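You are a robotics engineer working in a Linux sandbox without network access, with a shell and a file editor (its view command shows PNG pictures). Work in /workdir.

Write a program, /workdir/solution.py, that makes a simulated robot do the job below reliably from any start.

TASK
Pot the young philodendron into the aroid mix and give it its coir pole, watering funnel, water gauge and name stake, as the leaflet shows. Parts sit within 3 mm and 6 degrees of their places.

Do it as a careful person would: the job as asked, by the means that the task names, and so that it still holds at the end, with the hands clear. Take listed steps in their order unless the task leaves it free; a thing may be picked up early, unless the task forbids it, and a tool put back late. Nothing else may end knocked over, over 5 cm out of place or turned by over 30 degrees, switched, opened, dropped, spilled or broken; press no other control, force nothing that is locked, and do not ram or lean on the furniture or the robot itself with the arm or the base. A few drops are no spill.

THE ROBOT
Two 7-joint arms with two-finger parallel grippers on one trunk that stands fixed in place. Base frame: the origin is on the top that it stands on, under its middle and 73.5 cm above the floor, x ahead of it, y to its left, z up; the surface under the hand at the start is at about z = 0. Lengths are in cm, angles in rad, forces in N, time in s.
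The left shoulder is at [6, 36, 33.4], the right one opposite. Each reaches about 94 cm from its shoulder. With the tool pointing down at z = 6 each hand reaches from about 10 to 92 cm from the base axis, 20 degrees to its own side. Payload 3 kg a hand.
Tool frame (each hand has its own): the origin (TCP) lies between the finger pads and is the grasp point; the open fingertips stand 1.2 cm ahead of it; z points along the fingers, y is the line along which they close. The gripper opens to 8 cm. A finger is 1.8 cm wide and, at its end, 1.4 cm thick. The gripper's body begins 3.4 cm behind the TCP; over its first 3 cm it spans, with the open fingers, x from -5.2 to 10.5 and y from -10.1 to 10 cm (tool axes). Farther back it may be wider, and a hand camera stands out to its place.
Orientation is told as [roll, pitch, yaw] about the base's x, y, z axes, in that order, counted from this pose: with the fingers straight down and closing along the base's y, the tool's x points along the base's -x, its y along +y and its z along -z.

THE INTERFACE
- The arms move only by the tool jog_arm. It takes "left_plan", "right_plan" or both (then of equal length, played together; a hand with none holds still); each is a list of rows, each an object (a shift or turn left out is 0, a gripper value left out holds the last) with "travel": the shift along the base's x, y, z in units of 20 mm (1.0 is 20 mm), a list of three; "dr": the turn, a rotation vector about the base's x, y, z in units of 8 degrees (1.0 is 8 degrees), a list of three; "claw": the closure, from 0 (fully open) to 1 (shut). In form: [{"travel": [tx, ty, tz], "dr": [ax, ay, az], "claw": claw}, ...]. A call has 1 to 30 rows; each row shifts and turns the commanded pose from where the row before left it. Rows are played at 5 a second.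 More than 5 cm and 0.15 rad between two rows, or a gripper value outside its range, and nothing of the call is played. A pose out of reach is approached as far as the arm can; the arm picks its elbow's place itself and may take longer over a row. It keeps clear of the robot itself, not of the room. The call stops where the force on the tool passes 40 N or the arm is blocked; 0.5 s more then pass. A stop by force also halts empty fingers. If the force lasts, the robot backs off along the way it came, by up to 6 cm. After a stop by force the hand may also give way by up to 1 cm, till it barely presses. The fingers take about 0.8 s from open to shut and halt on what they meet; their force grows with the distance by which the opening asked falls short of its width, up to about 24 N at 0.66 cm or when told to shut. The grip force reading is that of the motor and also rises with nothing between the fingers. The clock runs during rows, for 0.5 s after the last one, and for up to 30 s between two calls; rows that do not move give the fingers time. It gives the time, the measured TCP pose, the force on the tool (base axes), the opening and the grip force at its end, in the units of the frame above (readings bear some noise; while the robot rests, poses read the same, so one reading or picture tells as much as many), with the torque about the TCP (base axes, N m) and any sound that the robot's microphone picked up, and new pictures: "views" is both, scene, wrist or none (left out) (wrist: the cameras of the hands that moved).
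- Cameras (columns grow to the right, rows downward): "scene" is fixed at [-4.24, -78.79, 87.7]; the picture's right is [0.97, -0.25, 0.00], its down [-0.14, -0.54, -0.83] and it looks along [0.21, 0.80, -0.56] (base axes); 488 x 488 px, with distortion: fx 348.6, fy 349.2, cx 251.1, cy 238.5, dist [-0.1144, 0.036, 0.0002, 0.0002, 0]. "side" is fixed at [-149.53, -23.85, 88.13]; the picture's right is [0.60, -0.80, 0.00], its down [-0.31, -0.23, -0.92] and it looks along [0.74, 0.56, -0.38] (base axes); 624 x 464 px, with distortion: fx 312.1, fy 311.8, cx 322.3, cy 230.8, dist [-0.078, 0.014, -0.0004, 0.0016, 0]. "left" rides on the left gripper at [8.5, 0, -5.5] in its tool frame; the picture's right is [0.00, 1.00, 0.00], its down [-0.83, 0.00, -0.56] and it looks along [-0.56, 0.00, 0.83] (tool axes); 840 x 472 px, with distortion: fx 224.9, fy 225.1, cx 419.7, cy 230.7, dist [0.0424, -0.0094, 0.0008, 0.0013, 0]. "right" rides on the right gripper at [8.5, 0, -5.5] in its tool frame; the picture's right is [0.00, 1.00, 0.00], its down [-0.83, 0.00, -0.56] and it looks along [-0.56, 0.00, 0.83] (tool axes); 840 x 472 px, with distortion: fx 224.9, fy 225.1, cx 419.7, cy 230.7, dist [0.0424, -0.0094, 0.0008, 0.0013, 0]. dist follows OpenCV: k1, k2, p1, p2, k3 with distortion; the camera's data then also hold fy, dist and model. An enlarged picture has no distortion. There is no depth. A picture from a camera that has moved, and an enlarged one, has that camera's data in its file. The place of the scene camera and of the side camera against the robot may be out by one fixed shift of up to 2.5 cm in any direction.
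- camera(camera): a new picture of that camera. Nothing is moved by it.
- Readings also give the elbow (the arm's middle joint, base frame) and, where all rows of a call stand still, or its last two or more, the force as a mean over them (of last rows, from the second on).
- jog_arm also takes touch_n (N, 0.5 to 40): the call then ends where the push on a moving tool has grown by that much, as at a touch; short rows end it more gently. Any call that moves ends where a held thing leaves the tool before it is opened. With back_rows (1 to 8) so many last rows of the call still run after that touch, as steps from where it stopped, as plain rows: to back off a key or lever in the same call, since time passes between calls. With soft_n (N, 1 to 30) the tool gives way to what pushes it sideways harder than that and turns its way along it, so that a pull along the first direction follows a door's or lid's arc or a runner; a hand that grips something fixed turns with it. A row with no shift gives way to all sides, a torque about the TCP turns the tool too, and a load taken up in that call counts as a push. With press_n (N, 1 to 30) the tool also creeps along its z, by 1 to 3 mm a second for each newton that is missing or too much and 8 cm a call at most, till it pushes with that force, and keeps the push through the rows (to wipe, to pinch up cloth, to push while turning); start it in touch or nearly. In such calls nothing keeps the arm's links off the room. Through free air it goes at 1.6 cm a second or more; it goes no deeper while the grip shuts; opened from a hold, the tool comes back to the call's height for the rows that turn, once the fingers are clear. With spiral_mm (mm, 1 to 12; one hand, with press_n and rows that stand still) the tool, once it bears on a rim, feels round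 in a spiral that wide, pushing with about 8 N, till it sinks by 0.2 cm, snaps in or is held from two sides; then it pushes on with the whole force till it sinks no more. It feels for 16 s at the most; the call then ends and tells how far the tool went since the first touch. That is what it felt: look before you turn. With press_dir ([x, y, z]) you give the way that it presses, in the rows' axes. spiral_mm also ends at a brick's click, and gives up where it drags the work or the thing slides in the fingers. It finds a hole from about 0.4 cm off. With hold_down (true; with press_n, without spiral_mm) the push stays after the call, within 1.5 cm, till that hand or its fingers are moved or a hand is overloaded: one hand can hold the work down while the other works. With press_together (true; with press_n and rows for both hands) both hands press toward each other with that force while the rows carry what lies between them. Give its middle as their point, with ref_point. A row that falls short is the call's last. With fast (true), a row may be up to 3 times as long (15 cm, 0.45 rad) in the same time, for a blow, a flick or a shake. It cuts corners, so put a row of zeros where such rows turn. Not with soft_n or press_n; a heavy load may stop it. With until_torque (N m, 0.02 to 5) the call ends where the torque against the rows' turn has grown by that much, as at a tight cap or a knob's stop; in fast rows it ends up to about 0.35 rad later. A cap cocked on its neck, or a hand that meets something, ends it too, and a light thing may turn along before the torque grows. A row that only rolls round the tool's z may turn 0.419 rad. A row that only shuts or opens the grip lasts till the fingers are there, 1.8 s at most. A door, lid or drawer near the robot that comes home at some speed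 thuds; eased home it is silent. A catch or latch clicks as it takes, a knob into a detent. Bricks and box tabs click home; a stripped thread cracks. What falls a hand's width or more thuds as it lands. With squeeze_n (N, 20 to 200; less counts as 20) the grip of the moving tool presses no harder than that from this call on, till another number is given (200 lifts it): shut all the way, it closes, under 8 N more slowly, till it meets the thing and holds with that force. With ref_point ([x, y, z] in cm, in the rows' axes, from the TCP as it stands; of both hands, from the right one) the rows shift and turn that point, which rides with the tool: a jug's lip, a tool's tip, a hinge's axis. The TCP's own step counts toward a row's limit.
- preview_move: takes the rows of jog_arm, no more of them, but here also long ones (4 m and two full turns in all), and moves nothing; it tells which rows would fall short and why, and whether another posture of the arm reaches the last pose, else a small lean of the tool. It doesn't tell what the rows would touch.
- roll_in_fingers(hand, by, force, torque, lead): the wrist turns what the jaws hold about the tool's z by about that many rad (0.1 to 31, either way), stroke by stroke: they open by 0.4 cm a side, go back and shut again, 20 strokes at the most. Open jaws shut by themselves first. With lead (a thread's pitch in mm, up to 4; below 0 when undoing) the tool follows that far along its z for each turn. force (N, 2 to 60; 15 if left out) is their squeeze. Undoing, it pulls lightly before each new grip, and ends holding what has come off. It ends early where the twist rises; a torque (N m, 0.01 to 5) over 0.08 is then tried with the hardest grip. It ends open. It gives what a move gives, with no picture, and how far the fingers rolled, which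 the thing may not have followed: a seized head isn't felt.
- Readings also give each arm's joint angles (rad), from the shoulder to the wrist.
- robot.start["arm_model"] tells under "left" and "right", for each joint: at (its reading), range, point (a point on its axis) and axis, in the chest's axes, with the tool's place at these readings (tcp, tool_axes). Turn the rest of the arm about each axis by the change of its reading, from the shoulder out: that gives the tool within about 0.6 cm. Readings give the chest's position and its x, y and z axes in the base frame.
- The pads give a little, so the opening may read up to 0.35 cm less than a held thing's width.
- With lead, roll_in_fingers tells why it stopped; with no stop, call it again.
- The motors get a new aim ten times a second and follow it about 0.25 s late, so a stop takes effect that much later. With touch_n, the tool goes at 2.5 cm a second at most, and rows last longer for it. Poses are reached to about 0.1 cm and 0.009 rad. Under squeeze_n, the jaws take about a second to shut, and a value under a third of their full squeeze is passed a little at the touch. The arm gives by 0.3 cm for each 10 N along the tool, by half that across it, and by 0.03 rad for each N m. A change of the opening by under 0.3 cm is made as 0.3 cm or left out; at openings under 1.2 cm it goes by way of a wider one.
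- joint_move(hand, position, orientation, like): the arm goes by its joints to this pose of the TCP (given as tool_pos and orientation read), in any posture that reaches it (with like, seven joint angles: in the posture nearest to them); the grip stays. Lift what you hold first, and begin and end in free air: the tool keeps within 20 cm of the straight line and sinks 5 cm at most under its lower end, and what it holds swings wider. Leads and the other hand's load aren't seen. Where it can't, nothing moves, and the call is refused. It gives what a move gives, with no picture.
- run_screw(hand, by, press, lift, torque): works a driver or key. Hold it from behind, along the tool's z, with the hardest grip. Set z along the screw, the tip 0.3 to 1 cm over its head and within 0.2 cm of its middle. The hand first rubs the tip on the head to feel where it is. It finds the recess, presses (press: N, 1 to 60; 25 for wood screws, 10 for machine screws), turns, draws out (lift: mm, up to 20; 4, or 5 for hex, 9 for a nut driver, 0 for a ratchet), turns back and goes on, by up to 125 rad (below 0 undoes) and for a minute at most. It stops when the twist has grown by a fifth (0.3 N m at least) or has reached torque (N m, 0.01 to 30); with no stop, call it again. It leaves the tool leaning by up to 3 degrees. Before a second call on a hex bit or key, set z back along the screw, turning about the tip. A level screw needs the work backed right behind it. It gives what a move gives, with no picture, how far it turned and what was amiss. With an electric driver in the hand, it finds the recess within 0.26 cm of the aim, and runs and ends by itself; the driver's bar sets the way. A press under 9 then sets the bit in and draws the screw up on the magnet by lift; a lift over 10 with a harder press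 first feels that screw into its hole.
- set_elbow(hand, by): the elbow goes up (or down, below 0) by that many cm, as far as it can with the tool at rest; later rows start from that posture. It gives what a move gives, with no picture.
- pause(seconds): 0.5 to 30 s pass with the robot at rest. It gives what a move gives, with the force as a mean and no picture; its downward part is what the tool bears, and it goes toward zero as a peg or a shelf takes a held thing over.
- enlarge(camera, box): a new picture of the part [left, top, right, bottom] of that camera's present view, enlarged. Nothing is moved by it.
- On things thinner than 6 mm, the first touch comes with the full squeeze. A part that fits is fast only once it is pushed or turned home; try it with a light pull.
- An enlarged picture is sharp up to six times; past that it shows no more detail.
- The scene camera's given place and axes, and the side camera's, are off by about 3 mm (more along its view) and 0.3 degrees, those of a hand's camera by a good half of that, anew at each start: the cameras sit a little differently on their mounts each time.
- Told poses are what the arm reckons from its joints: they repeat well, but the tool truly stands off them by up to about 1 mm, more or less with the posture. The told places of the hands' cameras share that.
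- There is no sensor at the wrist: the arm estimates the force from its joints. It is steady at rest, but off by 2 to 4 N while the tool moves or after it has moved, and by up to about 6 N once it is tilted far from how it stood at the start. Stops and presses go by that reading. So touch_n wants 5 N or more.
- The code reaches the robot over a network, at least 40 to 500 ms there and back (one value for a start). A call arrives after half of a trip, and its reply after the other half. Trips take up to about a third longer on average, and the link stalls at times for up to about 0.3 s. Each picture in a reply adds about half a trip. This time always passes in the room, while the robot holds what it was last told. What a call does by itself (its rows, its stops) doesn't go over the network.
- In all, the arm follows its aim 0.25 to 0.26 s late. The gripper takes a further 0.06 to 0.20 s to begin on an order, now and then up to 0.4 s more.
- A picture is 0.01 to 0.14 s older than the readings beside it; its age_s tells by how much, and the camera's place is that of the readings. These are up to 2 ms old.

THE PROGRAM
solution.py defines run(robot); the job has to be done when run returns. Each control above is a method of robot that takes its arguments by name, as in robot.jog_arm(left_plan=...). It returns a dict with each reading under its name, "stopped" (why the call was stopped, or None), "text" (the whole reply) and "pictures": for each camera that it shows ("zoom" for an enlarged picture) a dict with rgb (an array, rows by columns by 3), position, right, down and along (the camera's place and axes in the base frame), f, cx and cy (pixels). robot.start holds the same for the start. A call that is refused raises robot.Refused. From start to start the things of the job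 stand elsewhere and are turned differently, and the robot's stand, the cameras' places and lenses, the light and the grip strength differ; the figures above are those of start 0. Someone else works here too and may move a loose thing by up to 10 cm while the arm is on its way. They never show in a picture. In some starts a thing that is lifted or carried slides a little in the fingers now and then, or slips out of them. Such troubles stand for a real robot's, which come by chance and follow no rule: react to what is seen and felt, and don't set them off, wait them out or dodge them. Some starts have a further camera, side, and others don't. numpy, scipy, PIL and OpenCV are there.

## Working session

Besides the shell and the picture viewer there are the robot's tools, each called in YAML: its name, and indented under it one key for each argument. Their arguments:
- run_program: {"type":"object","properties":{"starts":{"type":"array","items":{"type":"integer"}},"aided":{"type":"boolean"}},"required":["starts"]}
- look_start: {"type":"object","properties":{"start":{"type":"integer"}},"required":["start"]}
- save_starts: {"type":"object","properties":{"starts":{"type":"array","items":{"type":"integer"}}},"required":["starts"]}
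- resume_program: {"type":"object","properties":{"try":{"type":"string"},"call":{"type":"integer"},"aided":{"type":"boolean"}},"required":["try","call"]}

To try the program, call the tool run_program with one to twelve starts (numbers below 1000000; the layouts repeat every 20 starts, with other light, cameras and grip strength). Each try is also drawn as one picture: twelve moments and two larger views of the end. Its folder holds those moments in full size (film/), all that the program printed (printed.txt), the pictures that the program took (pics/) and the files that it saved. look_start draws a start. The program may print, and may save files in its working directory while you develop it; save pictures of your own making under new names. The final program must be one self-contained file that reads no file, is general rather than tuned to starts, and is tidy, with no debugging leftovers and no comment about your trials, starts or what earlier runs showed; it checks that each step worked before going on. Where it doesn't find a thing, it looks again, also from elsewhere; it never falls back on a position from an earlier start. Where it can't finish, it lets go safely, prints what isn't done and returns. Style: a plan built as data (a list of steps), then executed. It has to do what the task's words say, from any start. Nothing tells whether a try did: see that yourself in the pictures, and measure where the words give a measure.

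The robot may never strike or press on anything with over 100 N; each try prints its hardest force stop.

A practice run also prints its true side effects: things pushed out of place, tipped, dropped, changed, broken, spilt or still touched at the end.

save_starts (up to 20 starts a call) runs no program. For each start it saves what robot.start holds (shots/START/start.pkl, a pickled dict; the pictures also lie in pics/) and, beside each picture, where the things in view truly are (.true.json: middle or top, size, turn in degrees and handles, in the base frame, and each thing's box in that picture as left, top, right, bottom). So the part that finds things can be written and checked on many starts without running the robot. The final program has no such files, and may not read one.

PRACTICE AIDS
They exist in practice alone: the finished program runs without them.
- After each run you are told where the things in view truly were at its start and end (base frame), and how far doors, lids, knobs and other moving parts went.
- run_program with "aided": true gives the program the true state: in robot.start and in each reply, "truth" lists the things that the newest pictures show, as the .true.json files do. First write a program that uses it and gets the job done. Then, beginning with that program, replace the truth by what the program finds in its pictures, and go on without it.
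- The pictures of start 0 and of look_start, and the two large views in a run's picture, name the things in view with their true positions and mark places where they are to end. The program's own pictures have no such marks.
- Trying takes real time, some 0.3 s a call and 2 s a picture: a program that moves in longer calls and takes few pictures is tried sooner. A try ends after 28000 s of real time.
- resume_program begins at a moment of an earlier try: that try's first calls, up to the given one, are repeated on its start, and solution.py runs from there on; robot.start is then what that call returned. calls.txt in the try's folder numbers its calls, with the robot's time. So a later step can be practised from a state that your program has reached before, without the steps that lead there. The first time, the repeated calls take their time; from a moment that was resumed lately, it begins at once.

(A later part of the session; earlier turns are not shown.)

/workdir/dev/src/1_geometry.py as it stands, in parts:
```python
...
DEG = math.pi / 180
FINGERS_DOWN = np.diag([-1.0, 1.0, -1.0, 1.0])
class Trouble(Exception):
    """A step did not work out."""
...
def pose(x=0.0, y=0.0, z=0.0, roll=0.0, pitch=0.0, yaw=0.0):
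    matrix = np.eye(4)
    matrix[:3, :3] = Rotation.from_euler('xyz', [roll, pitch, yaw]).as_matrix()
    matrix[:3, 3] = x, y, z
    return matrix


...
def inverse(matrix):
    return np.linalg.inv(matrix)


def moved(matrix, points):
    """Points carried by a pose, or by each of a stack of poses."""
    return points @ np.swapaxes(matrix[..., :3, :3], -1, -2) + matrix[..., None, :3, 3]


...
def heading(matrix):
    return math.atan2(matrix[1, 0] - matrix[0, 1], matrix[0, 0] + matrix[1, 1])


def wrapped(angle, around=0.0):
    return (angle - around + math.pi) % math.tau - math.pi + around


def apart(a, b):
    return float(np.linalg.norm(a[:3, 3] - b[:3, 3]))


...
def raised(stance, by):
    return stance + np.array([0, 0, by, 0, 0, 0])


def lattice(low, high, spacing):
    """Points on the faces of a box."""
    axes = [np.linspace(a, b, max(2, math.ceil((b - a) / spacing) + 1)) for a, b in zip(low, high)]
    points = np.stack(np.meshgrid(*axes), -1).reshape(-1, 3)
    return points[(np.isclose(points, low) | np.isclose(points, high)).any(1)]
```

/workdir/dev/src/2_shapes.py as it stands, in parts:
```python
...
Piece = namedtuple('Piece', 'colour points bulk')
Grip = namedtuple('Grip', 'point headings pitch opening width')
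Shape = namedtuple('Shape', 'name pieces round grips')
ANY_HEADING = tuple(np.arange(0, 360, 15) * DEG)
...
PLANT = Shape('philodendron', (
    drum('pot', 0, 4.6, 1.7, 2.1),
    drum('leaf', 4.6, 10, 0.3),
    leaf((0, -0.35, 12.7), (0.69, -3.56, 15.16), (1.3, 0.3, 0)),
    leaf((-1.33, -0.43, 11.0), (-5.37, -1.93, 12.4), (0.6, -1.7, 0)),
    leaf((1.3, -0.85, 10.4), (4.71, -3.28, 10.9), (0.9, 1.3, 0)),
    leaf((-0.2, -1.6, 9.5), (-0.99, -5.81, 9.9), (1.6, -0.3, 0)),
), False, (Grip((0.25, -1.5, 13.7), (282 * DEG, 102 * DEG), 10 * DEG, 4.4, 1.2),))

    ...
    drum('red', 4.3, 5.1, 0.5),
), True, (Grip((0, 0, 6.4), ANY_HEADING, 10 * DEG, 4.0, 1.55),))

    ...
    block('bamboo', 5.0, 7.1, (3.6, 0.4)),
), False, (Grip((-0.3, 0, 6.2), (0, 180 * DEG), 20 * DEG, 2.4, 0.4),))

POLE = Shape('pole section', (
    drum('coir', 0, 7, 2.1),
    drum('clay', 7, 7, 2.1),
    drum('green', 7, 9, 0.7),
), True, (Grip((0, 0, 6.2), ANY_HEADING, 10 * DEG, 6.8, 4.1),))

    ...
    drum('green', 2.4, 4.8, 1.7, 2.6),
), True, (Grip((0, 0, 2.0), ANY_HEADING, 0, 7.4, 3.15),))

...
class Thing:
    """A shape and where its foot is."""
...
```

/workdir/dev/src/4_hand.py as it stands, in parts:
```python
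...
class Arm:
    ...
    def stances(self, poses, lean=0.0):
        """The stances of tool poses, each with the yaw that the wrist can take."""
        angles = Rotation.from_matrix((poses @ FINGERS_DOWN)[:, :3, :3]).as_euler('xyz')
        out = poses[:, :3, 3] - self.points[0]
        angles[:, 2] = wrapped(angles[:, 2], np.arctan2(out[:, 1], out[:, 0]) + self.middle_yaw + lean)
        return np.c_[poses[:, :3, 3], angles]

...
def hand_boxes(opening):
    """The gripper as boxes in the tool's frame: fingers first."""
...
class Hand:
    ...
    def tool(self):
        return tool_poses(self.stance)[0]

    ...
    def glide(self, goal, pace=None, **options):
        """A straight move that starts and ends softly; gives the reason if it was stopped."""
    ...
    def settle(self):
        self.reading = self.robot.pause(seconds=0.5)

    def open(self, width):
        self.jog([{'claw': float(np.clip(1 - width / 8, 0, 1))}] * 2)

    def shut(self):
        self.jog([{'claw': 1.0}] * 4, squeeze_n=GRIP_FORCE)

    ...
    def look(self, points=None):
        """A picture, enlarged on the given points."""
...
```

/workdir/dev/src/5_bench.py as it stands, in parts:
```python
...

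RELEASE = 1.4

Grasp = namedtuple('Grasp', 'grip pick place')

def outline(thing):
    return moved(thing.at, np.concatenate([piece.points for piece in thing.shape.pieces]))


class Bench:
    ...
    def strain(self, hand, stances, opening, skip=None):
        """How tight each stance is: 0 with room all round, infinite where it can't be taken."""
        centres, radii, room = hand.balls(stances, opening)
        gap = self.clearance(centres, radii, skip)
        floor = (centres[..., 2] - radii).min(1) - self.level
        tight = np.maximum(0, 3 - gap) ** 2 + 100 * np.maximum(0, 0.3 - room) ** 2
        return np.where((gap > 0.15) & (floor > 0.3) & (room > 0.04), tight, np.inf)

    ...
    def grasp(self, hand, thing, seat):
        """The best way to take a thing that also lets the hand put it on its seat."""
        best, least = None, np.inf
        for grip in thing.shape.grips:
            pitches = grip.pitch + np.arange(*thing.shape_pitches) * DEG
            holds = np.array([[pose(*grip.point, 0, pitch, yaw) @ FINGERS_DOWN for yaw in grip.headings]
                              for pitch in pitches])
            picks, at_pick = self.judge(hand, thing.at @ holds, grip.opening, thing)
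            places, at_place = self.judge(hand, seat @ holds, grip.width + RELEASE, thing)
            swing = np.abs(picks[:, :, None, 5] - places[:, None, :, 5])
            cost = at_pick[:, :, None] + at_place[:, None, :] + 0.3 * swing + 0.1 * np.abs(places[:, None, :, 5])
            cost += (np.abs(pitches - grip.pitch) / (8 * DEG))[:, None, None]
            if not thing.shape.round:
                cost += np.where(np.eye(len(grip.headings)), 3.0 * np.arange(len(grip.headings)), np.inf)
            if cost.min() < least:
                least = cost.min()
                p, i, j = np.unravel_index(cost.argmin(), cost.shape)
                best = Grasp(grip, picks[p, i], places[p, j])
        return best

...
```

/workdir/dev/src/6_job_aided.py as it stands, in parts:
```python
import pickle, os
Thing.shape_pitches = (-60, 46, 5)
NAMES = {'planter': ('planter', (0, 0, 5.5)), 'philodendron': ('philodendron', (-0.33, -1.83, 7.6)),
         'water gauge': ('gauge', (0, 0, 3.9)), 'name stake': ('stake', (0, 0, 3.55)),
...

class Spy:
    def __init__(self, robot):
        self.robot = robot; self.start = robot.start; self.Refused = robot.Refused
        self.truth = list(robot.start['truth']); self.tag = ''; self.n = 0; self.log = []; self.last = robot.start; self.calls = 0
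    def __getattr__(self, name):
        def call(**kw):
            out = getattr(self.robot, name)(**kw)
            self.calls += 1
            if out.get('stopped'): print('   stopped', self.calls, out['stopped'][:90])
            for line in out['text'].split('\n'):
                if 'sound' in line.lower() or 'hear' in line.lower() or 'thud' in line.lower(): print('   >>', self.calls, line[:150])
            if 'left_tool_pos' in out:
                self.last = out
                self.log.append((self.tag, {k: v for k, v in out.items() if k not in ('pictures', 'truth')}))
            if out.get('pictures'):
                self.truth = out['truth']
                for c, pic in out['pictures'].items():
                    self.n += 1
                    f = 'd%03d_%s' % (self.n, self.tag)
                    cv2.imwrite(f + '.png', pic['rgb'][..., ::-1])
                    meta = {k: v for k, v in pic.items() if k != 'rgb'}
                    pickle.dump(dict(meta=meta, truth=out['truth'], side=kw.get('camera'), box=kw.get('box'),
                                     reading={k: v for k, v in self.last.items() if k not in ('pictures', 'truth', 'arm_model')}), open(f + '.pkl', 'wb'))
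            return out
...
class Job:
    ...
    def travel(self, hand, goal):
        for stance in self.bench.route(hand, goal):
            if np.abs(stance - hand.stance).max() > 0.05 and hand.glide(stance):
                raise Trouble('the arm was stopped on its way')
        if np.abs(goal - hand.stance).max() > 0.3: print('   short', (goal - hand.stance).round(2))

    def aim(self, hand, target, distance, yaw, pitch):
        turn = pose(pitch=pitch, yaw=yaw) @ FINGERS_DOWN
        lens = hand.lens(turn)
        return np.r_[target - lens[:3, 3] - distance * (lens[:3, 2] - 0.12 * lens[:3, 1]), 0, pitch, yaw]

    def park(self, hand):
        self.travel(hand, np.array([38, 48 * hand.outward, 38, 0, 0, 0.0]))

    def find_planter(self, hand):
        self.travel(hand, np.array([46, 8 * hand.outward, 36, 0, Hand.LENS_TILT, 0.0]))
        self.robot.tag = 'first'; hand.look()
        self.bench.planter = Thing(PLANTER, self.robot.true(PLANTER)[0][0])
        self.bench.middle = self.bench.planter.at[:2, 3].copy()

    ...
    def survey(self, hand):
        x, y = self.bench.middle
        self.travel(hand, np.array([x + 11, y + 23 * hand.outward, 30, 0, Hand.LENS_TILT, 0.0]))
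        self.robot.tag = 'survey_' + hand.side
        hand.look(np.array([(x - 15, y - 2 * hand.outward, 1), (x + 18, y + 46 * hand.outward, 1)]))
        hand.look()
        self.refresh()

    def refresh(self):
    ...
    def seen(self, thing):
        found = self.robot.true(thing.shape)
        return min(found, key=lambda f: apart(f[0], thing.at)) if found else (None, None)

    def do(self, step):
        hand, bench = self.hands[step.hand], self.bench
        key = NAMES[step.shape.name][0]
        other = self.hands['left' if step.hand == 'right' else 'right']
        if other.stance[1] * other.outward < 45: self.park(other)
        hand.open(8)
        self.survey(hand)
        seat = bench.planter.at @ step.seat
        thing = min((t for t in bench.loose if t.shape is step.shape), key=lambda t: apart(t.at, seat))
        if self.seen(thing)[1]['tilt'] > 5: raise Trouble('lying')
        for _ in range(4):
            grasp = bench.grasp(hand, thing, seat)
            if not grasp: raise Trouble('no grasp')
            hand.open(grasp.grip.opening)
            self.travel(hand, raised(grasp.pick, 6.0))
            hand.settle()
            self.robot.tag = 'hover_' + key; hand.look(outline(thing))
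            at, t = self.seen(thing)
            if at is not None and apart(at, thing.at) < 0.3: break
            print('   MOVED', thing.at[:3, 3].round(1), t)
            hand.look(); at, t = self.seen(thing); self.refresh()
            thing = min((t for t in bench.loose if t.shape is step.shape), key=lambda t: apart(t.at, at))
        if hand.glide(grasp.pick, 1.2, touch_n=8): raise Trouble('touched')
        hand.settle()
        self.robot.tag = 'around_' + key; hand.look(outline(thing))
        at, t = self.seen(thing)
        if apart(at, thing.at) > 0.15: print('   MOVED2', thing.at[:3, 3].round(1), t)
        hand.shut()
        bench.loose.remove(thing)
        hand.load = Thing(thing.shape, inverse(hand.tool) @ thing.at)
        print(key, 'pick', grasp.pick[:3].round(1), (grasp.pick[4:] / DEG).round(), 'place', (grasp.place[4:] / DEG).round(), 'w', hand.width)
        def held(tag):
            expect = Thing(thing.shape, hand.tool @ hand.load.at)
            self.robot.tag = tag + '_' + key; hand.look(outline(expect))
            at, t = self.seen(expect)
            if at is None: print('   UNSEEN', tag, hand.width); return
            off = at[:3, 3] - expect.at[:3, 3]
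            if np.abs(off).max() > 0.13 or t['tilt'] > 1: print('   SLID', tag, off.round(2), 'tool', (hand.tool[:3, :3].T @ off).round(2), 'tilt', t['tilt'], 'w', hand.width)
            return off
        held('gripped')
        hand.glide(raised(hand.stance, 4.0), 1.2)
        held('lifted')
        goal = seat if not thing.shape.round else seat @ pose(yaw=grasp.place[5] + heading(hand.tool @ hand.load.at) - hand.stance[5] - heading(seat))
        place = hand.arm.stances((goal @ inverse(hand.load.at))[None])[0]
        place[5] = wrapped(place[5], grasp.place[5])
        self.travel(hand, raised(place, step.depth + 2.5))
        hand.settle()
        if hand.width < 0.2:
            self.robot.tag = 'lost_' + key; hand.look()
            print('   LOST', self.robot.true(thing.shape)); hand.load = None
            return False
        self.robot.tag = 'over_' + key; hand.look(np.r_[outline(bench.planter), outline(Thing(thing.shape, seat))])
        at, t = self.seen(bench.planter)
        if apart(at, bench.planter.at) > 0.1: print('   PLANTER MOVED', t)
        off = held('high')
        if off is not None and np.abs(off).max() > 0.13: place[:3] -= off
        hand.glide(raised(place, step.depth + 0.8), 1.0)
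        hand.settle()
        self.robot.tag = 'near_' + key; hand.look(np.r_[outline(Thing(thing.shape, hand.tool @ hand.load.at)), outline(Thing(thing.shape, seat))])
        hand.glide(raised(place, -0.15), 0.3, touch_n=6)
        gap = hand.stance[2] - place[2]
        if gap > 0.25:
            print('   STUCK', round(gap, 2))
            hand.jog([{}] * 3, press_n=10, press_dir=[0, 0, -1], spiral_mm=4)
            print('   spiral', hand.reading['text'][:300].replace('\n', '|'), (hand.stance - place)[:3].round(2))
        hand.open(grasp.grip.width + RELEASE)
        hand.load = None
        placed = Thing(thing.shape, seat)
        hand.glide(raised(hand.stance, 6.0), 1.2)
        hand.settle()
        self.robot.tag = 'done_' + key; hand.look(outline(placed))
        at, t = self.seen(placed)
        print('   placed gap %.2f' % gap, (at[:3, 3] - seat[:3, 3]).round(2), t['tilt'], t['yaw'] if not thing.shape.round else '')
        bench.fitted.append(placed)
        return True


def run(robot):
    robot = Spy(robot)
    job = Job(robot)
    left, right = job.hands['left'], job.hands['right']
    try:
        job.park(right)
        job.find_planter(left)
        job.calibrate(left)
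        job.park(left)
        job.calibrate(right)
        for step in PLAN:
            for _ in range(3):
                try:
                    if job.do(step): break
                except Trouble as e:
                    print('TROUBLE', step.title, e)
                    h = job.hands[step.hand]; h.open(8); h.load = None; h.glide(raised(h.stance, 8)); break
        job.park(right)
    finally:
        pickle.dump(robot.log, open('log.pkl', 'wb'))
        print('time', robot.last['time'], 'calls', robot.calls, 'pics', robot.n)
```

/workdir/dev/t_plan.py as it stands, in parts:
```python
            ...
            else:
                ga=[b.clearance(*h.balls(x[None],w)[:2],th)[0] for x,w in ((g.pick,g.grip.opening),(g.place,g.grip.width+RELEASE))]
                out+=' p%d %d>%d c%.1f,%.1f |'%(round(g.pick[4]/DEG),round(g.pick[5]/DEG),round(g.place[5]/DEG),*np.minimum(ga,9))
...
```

```bash
cd /workdir && cat > dev/t_self.py <<'E'
exec(open('/workdir/solution.py').read())
pts=np.concatenate([p.points for i,p in enumerate(PLANT.pieces) if i!=1])
for a,b in (((0,0,10),(0,-.35,12.7)),((0,0,8.8),(-1.33,-.43,11)),((0,0,8.2),(1.3,-.85,10.4)),((0,0,7.5),(-.2,-1.6,9.5))):
    pts=np.r_[pts,np.linspace(a,b,6)[2:]]
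def gap(G,opening):
    q=moved(inverse(G),pts); g=9
    for lo,hi in hand_boxes(opening):
        d=np.maximum(np.array(lo)-q,q-np.array(hi)); g=min(g,(np.linalg.norm(np.maximum(d,0),axis=1)+np.minimum(d.max(1),0)).min())
    return g
print('        ',' '.join('%5d'%a for a in range(10,161,10)))
for h in (6.4,6.8,7.2):
  for p in (30,35,40,45,50,55,60):
    out=[]
    for a in range(10,161,10):
        G=pose(0,0,h,0,p*DEG,a*DEG)@FINGERS_DOWN
        out.append(min(gap(G@pose(0,0,-d),2.4) for d in (0,1,2,3)))
    print(h,'p',p,' '.join('%5.1f'%x for x in out))
E
python dev/t_self.py
cat > dev/src/x_probe.py <<'E'


def run(robot):
    robot = Spy(robot)
    job = Job(robot); hand = job.hands['left']; bench = job.bench
    job.park(job.hands['right'])
    job.find_planter(hand); job.survey(hand)
    thing = [t for t in bench.loose if t.shape is PLANT][0]
    for name, point, head, pitch, opening, ask in (('s83', (0, 0, 6.8), 83, 45, 2.4, None), ('s45', (0, 0, 6.8), 50, 45, 2.4, None), ('s120', (0, 0, 6.8), 115, 45, 2.4, None),
            ('l23', (0.25, -1.5, 13.7), 96, 10, 4.4, 2.3), ('l20', (0.25, -1.4, 13.6), 102, 10, 4.4, 2.0)):
        G = thing.at @ pose(*point, 0, pitch * DEG, head * DEG) @ FINGERS_DOWN
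        pick, pre = hand.arm.stances(np.array([G, G @ pose(0, 0, -5)]))
        hand.open(opening); job.travel(hand, pre); hand.settle()
        robot.tag = 'hover_' + name; hand.look(outline(thing))
        hand.glide(pick, 1.0, touch_n=8); hand.settle()
        def show(tag):
            exp = thing.at if hand.load is None else hand.tool @ hand.load.at
            robot.tag = tag + '_' + name; hand.look(outline(Thing(PLANT, exp)))
            at, t = job.seen(thing)
            print(name, tag, 'off', (at[:3, 3] - exp[:3, 3]).round(2), 'dyaw %.0f' % (wrapped(heading(at) - heading(exp)) / DEG), 'tilt', t['tilt'], 'w', hand.width, hand.reading['left_grasp_force'], hand.reading['left_force'])
            return at
        show('around')
        if ask: hand.open(ask); hand.settle()
        else: hand.shut(); hand.settle()
        hand.load = Thing(PLANT, inverse(hand.tool) @ thing.at); bench.loose.remove(thing)
        show('gripped')
        hand.glide(raised(pick, 12), 1.5)
        show('lifted')
        hand.glide(raised(pick, 12) + (-5, -8, 0, 0, 0, -1.2)); hand.glide(raised(pick, 12))
        hand.glide(raised(pick, 1)); hand.settle()
        show('back')
        hand.glide(raised(pick, -0.1), 0.3, touch_n=5)
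        hand.open(opening); hand.load = None
        hand.glide(pre, 1.0); hand.settle()
        thing.at = show('free'); bench.loose.append(thing)
E
cd dev/src; cat 1_geometry.py 2_shapes.py 3_view_min.py 4_hand.py 5_bench.py 6_job_aided.py x_probe.py > /workdir/solution.py
```

```text
            10    20    30    40    50    60    70    80    90   100   110   120   130   140   150   160
6.4 p 30  -1.8  -1.8  -1.8  -1.5  -1.2  -0.9  -0.6  -0.3  -0.7  -0.7  -1.1  -1.5  -1.9  -2.1  -2.0  -2.1
6.4 p 35  -1.9  -2.0  -1.8  -1.5  -1.1  -0.8  -0.3  -0.7  -0.9  -1.2  -1.0  -1.1  -1.4  -1.7  -2.0  -2.1
6.4 p 40  -2.1  -2.0  -1.6  -1.2  -0.8  -0.4  -0.7  -0.7  -0.6  -0.7  -0.7  -0.7  -0.9  -1.2  -1.5  -1.7
6.4 p 45  -1.8  -1.5  -1.2  -0.8  -0.5  -0.1  -0.1  -0.1  -0.2  -0.1  -0.1  -0.1  -0.4  -0.7  -0.9  -1.1
6.4 p 50  -1.3  -1.0  -0.7  -0.4  -0.1   0.2   0.3   0.3   0.3   0.3   0.3   0.3   0.1  -0.2  -0.4  -0.5
6.4 p 55  -0.8  -0.6  -0.3  -0.0   0.3   0.4   0.4   0.4   0.4   0.4   0.4   0.4   0.4   0.3   0.2   0.0
6.4 p 60  -0.3  -0.1   0.1   0.3   0.4   0.4   0.4   0.4   0.5   0.4   0.4   0.4   0.4   0.4   0.4   0.4
6.8 p 30  -1.5  -1.5  -1.5  -1.2  -0.9  -0.6  -0.2  -0.3  -0.5  -0.9  -1.3  -1.7  -2.1  -2.0  -2.0  -2.1
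6.8 p 35  -1.6  -1.7  -1.5  -1.2  -0.8  -0.5  -0.2  -0.4  -0.9  -1.0  -0.9  -1.3  -1.7  -2.0  -2.0  -2.1
6.8 p 40  -1.9  -1.9  -1.5  -1.1  -0.7  -0.4  -0.3  -0.3  -0.4  -0.3  -0.5  -0.8  -1.2  -1.5  -1.7  -2.0
6.8 p 45  -2.1  -1.8  -1.4  -1.0  -0.6  -0.2   0.2   0.1   0.1   0.2  -0.1  -0.4  -0.7  -1.0  -1.2  -1.4
6.8 p 50  -1.6  -1.3  -1.0  -0.7  -0.4  -0.0   0.5   0.5   0.6   0.6   0.3   0.0  -0.2  -0.5  -0.7  -0.8
6.8 p 55  -1.1  -0.9  -0.6  -0.4  -0.1   0.3   0.8   0.8   0.8   0.8   0.7   0.4   0.2  -0.0  -0.2  -0.3
6.8 p 60  -0.6  -0.4  -0.2  -0.0   0.2   0.6   0.8   0.8   0.8   0.8   0.8   0.8   0.6   0.5   0.3   0.2
7.2 p 30  -1.1  -1.1  -1.1  -0.8  -0.8  -0.4   0.1  -0.2  -0.6  -0.9  -1.3  -1.7  -2.1  -2.0  -2.0  -1.9
7.2 p 35  -1.4  -1.5  -1.2  -0.9  -0.5  -0.1  -0.1  -0.3  -0.7  -0.7  -1.1  -1.5  -1.9  -2.1  -2.1  -1.9
7.2 p 40  -1.6  -1.6  -1.2  -0.8  -0.4  -0.1  -0.2  -0.1  -0.1  -0.3  -0.7  -1.1  -1.4  -1.7  -2.0  -2.1
7.2 p 45  -1.8  -1.6  -1.2  -0.8  -0.4   0.1   0.4   0.3   0.3  -0.0  -0.4  -0.7  -1.0  -1.3  -1.5  -1.7
7.2 p 50  -1.9  -1.5  -1.1  -0.7  -0.2   0.2   0.6   0.8   0.7   0.3   0.0  -0.3  -0.5  -0.8  -1.0  -1.1
7.2 p 55  -1.4  -1.2  -0.9  -0.6  -0.1   0.4   0.9   1.0   1.0   0.6   0.4   0.1  -0.1  -0.3  -0.5  -0.6
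7.2 p 60  -1.0  -0.8  -0.6  -0.3   0.1   0.6   1.0   1.1   1.1   1.0   0.7   0.5   0.3   0.1  -0.0  -0.1
```

run_program:
  starts: [16]
  aided: true

```text
start 16: the program crashed; ended at 23 s after 12 calls; force stops 1, the hardest at 40 N; side effects: pole plant is still touched; picture: runs/013_start16/film.png
truly, at the start (base frame, cm): young philodendron middle [40.6, 27.4, 8.5], turned -56.0 degrees; coir pole section middle [50.0, -4.3, 5.4], turned -23.0 degrees; coir pole section middle [31.9, -23.4, 5.4], turned 69.0 degrees; coir pole section middle [33.0, -10.9, 5.4], turned 81.0 degrees; watering funnel middle [39.7, -21.1, 3.3], turned 29.0 degrees; water gauge middle [51.4, 42.2, 4.8], turned 62.0 degrees; bamboo name stake middle [43.1, 38.5, 4.9], turned -90.0 degrees; glazed planter middle [35.0, 8.5, 6.4], turned -90.0 degrees; leaflet middle [66.6, 8.0, 13.3], turned -90.0 degrees; work board middle [36.2, 8.5, 1.8], turned -90.0 degrees
truly, at the end (base frame, cm): young philodendron middle [46.1, 30.1, 8.3], turned -46.0 degrees; coir pole section middle [50.0, -4.3, 5.4], turned -23.0 degrees; coir pole section middle [31.9, -23.4, 5.4], turned 69.0 degrees; coir pole section middle [33.0, -10.9, 5.4], turned 81.0 degrees; watering funnel middle [39.7, -21.1, 3.3], turned 29.0 degrees; water gauge middle [51.4, 42.2, 4.8], turned 62.0 degrees; bamboo name stake middle [43.1, 38.5, 4.9], turned -90.0 degrees; glazed planter middle [35.0, 8.5, 6.4], turned -90.0 degrees; work board middle [36.2, 8.5, 1.8], turned -90.0 degrees; leaflet middle [66.6, 8.0, 13.3], turned -90.0 degrees
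   stopped 12 stopped in row 7 (left hand): the force on the tool passed its limit at 40 N (the readings
Traceback (most recent call last):
  File "solution.py", line 716, in run
    hand.open(opening); job.travel(hand, pre); hand.settle()
                        ~~~~~~~~~~^^^^^^^^^^^
  File "solution.py", line 557, in travel
    raise Trouble('the arm was stopped on its way')
<run_path>.Trouble: the arm was stopped on its way
```

View /workdir/runs/013_start16/film.png

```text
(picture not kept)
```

```bash
cd /workdir/dev/src; python - <<'E'
s=open('x_probe.py').read()
a=s.index("    for name, point"); b=s.index("        robot.tag = 'hover_'")
s=s[:a]+'''    for name, point, head, pitch, opening, ask in (('l23', (0.25, -1.5, 13.7), 276, 10, 4.4, 2.3), ('l20', (0.25, -1.5, 13.7), 282, 10, 4.4, 2.0),
            ('lshut', (0.2, -1.3, 13.5), 276, 10, 4.4, None), ('l22', (0.2, -1.3, 13.5), 282, 30, 4.4, 2.2), ('s83', (0, 0, 7.2), 83, 50, 2.4, None)):
        hand.open(opening)
        for up in (9, 9, 4.5, 4.5):
            G = thing.at @ pose(*point, 0, pitch * DEG, head * DEG) @ FINGERS_DOWN
            pick, pre = hand.arm.stances(np.array([G, G @ pose(0, 0, -5)]))
            job.travel(hand, raised(pre, up - 4.5 + (4 if name[0] == 's' else 0))); robot.tag = 'x'; hand.look()
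            at, t = job.seen(thing)
            if apart(at, thing.at) > 0.3: print('moved at', up, t['centre'])
            thing.at = at
        if not np.isfinite(bench.strain(hand, np.array([pick, pre]), opening, thing)).all(): print(name, 'blocked'); continue
        hand.glide(pre, 1.0, touch_n=8); hand.settle()
'''+s[b:]
open('x_probe.py','w').write(s)
E
cat 1_geometry.py 2_shapes.py 3_view_min.py 4_hand.py 5_bench.py 6_job_aided.py x_probe.py > /workdir/solution.py
```

```text
(no output)
```

run_program:
  starts: [16,3]
  aided: true

```text
start 16: the program ran to its end; ended at 234 s after 143 calls; force stops 0; side effects: none; picture: runs/014_start16/film.png
truly, at the start (base frame, cm): young philodendron middle [40.6, 27.4, 8.5], turned -56.0 degrees; coir pole section middle [50.0, -4.3, 5.4], turned -23.0 degrees; coir pole section middle [31.9, -23.4, 5.4], turned 69.0 degrees; coir pole section middle [33.0, -10.9, 5.4], turned 81.0 degrees; watering funnel middle [39.7, -21.1, 3.3], turned 29.0 degrees; water gauge middle [51.4, 42.2, 4.8], turned 62.0 degrees; bamboo name stake middle [43.1, 38.5, 4.9], turned -90.0 degrees; glazed planter middle [35.0, 8.5, 6.4], turned -90.0 degrees; leaflet middle [66.6, 8.0, 13.3], turned -90.0 degrees; work board middle [36.2, 8.5, 1.8], turned -90.0 degrees
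truly, at the end (base frame, cm): young philodendron middle [38.4, 24.6, 8.5], turned -71.0 degrees; coir pole section middle [50.0, -4.3, 5.4], turned -23.0 degrees; coir pole section middle [31.9, -23.4, 5.4], turned 69.0 degrees; coir pole section middle [33.0, -10.9, 5.4], turned 81.0 degrees; watering funnel middle [39.7, -21.1, 3.3], turned 29.0 degrees; water gauge middle [51.4, 42.2, 4.8], turned 62.0 degrees; bamboo name stake middle [43.1, 38.5, 4.9], turned -90.0 degrees; glazed planter middle [35.0, 8.5, 6.4], turned -90.0 degrees; work board middle [36.2, 8.5, 1.8], turned -90.0 degrees; leaflet middle [66.6, 8.0, 13.3], turned -90.0 degrees
l23 around off [0. 0. 0.] dyaw 0 tilt 0 w 4.4 0.1 [1.9, -0.9, 0.3]
l23 gripped off [ 0. -0. -0.] dyaw 0 tilt 0 w 2.32 0.7 [2.3, -0.9, 0.3]
   stopped 29 stopped in row 8 (left hand): the held thing left the tool; the commanded pose is now the 
l23 lifted off [-1.42 -1.27 -8.05] dyaw -7 tilt 0 w 2.3 0.0 [1.4, -1.5, 2.3]
l23 back off [-1.39 -1.23 -1.03] dyaw -7 tilt 0 w 2.3 0.1 [1.5, -2.6, 0.5]
l23 free off [-1.32 -1.21  0.  ] dyaw -7 tilt 0 w 4.4 0.1 [2.0, -0.5, 0.4]
l20 around off [0. 0. 0.] dyaw 0 tilt 0 w 4.4 0.1 [1.1, -0.9, 1.6]
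l20 gripped off [-0.1  0.1 -0. ] dyaw 0 tilt 1 w 2.08 2.2 [0.3, -0.8, 1.1]
l20 lifted off [-0.57 -0.21 -0.02] dyaw -3 tilt 4 w 2.05 1.5 [0.7, -1.5, 1.2]
l20 back off [-0.67 -0.33  0.02] dyaw -2 tilt 5 w 2.05 1.3 [1.1, -1.9, 0.9]
   stopped 67 stopped in row 6 (left hand): the force on the tool changed by as much as was asked; the c
l20 free off [-1.07 -0.63  0.  ] dyaw -4 tilt 0 w 4.37 0.0 [0.3, -1.4, 0.6]
   stopped 83 stopped in row 7 (left hand): the force on the tool changed by as much as was asked; the c
lshut around off [0. 0. 0.] dyaw 0 tilt 0 w 4.37 0.0 [0.0, -2.7, 1.1]
lshut gripped off [ 0.01 -0.16  0.  ] dyaw -2 tilt 1 w 1.32 19.3 [-0.6, -2.7, -0.7]
lshut lifted off [ 0.1  -0.34  0.03] dyaw -4 tilt 3 w 1.19 17.9 [0.6, -1.2, -0.3]
lshut back off [ 0.21 -0.53  0.1 ] dyaw -5 tilt 4 w 1.16 18.0 [2.9, -1.6, 0.7]
   stopped 96 stopped in row 6 (left hand): the force on the tool changed by as much as was asked; the c
lshut free off [ 0.24 -1.12  0.  ] dyaw -7 tilt 0 w 4.37 0.1 [0.1, -2.3, 0.1]
l22 blocked
s83 around off [0. 0. 0.] dyaw 0 tilt 0 w 2.38 0.0 [-0.1, 0.7, 2.3]
s83 gripped off [0. 0. 0.] dyaw 0 tilt 1 w 0.3 18.7 [-0.6, 2.0, 4.2]
s83 lifted off [-0.08  0.15  0.02] dyaw 2 tilt 2 w 0.35 17.0 [-1.3, -0.7, 0.1]
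s83 back off [-0.09  0.15  0.  ] dyaw 3 tilt 4 w 0.35 20.8 [-1.1, 0.8, 1.6]
   stopped 139 stopped in row 6 (left hand): the force on the tool changed by as much as was asked; the c
s83 free off [ 0.09 -0.3   0.  ] dyaw 3 tilt 0 w 2.43 0.0 [-1.6, -1.4, 1.9]

start 3: the program ran to its end; ended at 86 s after 62 calls; force stops 0; side effects: none; picture: runs/014_start3/film.png
truly, at the start (base frame, cm): young philodendron middle [35.5, 21.1, 8.5], turned -88.0 degrees; coir pole section middle [34.0, -11.8, 5.4], turned -117.0 degrees; coir pole section middle [25.3, -29.7, 5.4], turned -21.0 degrees; coir pole section middle [44.8, -15.1, 5.4], turned -92.0 degrees; watering funnel middle [41.1, -28.1, 3.3], turned -152.0 degrees; water gauge middle [46.7, 17.0, 4.8], turned -168.0 degrees; bamboo name stake middle [38.1, 33.5, 4.9], turned -90.0 degrees; leaflet middle [60.1, 13.0, 13.3], turned -89.0 degrees; glazed planter middle [30.0, 3.5, 6.4], turned -90.0 degrees
truly, at the end (base frame, cm): young philodendron middle [35.5, 21.1, 8.5], turned -88.0 degrees; coir pole section middle [34.0, -11.8, 5.4], turned -117.0 degrees; coir pole section middle [25.3, -29.7, 5.4], turned -21.0 degrees; coir pole section middle [44.8, -15.1, 5.4], turned -92.0 degrees; watering funnel middle [41.1, -28.1, 3.3], turned -152.0 degrees; water gauge middle [46.7, 17.0, 4.8], turned -168.0 degrees; bamboo name stake middle [38.1, 33.5, 4.9], turned -90.0 degrees; leaflet middle [60.1, 13.0, 13.3], turned -89.0 degrees; glazed planter middle [30.0, 3.5, 6.4], turned -90.0 degrees; work board middle [31.2, 3.5, 1.8], turned -90.0 degrees; work board middle [16.4, 3.5, -13.0], turned -90.0 degrees
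l23 blocked
l20 blocked
lshut blocked
   short [-0.01  0.   -3.91  0.   -0.    0.  ]
   short [ 0.    0.   -3.91  0.   -0.    0.  ]
l22 blocked
s83 blocked
```

```bash
cd /workdir/dev/src; python - <<'E'
s=open('2_shapes.py').read()
s=s.replace("'point headings pitch opening width'","'point headings pitches opening width release'")
s=s.replace("(282 * DEG, 102 * DEG), 10 * DEG, 4.4, 1.2)","(282 * DEG, 102 * DEG), (10, -50, 60), 4.4, 1.2, 4.0)")
s=s.replace("ANY_HEADING, 10 * DEG, 4.0, 1.55)","ANY_HEADING, (10, -50, 55), 4.0, 1.55, 3.0)")
s=s.replace("20 * DEG, 2.4, 0.4)","(20, -55, 60), 2.4, 0.4, 1.6)")
s=s.replace("ANY_HEADING, 10 * DEG, 6.8, 4.1)","ANY_HEADING, (10, -50, 55), 6.8, 4.1, 5.6)")
s=s.replace("Grip((0, 0, 2.0), ANY_HEADING, 0, 7.4, 3.15)","Grip((0, 0, 1.85), ANY_HEADING, (0, -5, 5), 7.4, 3.2, 7.0)")
open('2_shapes.py','w').write(s)
s=open('5_bench.py').read()
s=s.replace("RELEASE = 1.4\n\n","").replace("pitches = grip.pitch + np.arange(*thing.shape_pitches) * DEG","liked, least_pitch, most_pitch = grip.pitches\n            pitches = np.arange(least_pitch, most_pitch + 1, 5) * DEG")
s=s.replace("grip.width + RELEASE","grip.release").replace("(np.abs(pitches - grip.pitch) / (8 * DEG))","(np.abs(pitches / DEG - liked) / 8)")
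open('5_bench.py','w').write(s)
s=open('6_job_aided.py').read()
s=s.replace("Thing.shape_pitches = (-60, 46, 5)\n","")
s=s.replace("            if out.get('stopped'): print(","            if out.get('stopped') and 'as was asked' not in out['stopped']: print(self.last[('left' if 'left_plan' in kw else 'right') + '_tool_pos'], out[('left' if 'left_plan' in kw else 'right') + '_tool_pos'], self.tag, end=''); print(")
s=s.replace("        hand.look()\n        self.refresh()\n","        self.refresh()\n")
s=s.replace("(x + 18, y + 46 * hand.outward, 1)]))","(x + 18, y + 48 * hand.outward, 1), (x + 18, y - 14 * hand.outward, 1)]))")
a=s.index("        if self.seen(thing)[1]['tilt'] > 5"); b=s.index("        if hand.glide(grasp.pick, 1.2")
s=s[:a]+'''        if self.seen(thing)[1] is None or self.seen(thing)[1]['tilt'] > 5:
            print('   LYING', self.seen(thing)[1])
            if self.seen(thing)[1]:
                for yaw in (0, -70 * hand.outward):
                    self.travel(hand, self.aim(hand, np.array(self.seen(thing)[1]['centre']), 26, yaw * DEG, 30 * DEG))
                    self.robot.tag = 'lying_' + key; hand.look(np.array(self.seen(thing)[1]['centre']) + lattice((-7, -7, -2), (7, 7, 2), 20))
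            raise Trouble('lying')
        grasp = None
        stages = [13.0 if key != 'philodendron' else 10.0, 5.5]
        while stages:
            grasp = grasp or bench.grasp(hand, thing, seat)
            if not grasp: raise Trouble('no grasp')
            hand.open(grasp.grip.opening)
            self.travel(hand, raised(grasp.pick, stages[0]))
            self.robot.tag = ('top_' if stages[0] > 6 else 'hover_') + key; hand.look(outline(thing) if stages[0] < 6 else thing.at[:3, 3] + lattice((-10, -10, 0), (10, 10, 8), 30))
            at, t = self.seen(thing)
            if at is not None and apart(at, thing.at) < 0.3:
                stages.pop(0); continue
            print('   MOVED at', stages[0], thing.at[:3, 3].round(1), t and t['centre'])
            self.robot.tag = 'moved_' + key; hand.look(); at, t = self.seen(thing); self.refresh(); grasp = None
            thing = min((t for t in bench.loose if t.shape is step.shape), key=lambda t: apart(t.at, at))
'''+s[b:]
s=s.replace("""        held('gripped')
        hand.glide(raised(hand.stance, 4.0), 1.2)
        held('lifted')
""","""        if hand.glide(raised(hand.stance, 3.5), 1.2): raise Slip()
""")
s=s.replace("        self.travel(hand, raised(place, step.depth + 2.5))\n","        try: self.travel(hand, raised(place, step.depth + 2.5))\n        except Trouble: raise Slip()\n")
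s=s.replace("""            if np.abs(off).max() > 0.13 or t['tilt'] > 1: print('   SLID', tag, off.round(2), 'tool', (hand.tool[:3, :3].T @ off).round(2), 'tilt', t['tilt'], 'w', hand.width)""",
"""            dyaw = wrapped(heading(at) - heading(expect.at)) / DEG * (not thing.shape.round)
            if np.abs(off).max() > 0.17 or t['tilt'] > 1: print('   SLID', (hand.tool[:3, :3].T @ off).round(2), 'z %.2f tilt' % off[2], t['tilt'], 'dyaw %.0f' % dyaw, 'w', hand.width)""")
s=s.replace("if off is not None and np.abs(off).max() > 0.13: place[:3] -= off","if off is not None and np.abs(off).max() > 0.12: place[:3] -= off * ((1.9, 1.9, 1) if key == 'philodendron' else 1)")
s=s.replace("print('   spiral', hand.reading['text'][:300].replace('\\n', '|'), (hand.stance - place)[:3].round(2))","print('   spiral', (hand.stance - place)[:3].round(2), str(hand.reading['stopped'])[:150], hand.reading['text'].split('\\n')[-1][:200])")
s=s.replace("hand.open(grasp.grip.width + RELEASE)","hand.open(grasp.grip.release)")
s=s.replace("if apart(at, bench.planter.at) > 0.1:","if at is not None and apart(at, bench.planter.at) > 0.15:")
s=s.replace("""        print(key, 'pick', grasp.pick[:3].round(1), (grasp.pick[4:] / DEG).round(), 'place', (grasp.place[4:] / DEG).round(), 'w', hand.width)\n""","")
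s=s.replace("""        print('   placed gap %.2f' % gap, (at[:3, 3] - seat[:3, 3]).round(2), t['tilt'], t['yaw'] if not thing.shape.round else '')""",
"""        if apart(at, seat) > 0.18 or t['tilt'] or key == 'philodendron': print(key, 'p%.0f gap %.2f' % (grasp.pick[4] / DEG, gap), (at[:3, 3] - seat[:3, 3]).round(2), t['tilt'], t['yaw'] if not thing.shape.round else '')""")
s=s.replace("class Spy:","class Slip(Exception): pass\n\n\nclass Spy:")
s=s.replace("""                except Trouble as e:
                    print('TROUBLE', step.title, e)
                    h = job.hands[step.hand]; h.open(8); h.load = None; h.glide(raised(h.stance, 8)); break
""","""                except Slip:
                    h = job.hands[step.hand]; print('SLIP', step.title, 'w', h.width); h.load = None; robot.tag = 'slip'; h.look()
                    h.glide(raised(h.stance, 5))
                except Trouble as e:
                    print('TROUBLE', step.title, e)
                    h = job.hands[step.hand]; h.open(8); h.load = None; h.glide(raised(h.stance, 8))
                    if step.shape is POLE: return
                    break
""")
open('6_job_aided.py','w').write(s)
E
cat 1_geometry.py 2_shapes.py 3_view_min.py 4_hand.py 5_bench.py 6_job_aided.py > /workdir/solution.py; cd /workdir; sed -i 's/g.grip.width+RELEASE/g.grip.release/' dev/t_plan.py; python dev/t_plan.py 0 3
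```

```text
 0  p10 87>-168 c9.0,8.9 | p15 0>0 c3.9,1.2 | p40 90>90 c2.6,0.3 | p10 15>30 c2.6,1.2 | p10 0>0 c3.1,3.6 | p10 0>0 c4.9,3.6 | p5 0>0 c9.0,1.5 | 10s
 3  p-15 -166>-168 c7.8,8.9 | p30 -150>-75 c2.8,1.6 | p40 90>90 c2.6,0.3 | p10 105>30 c2.5,1.2 | p10 0>0 c3.8,3.6 | p45 15>15 c5.1,3.4 | p0 0>0 c5.9,1.5 | 10s
```

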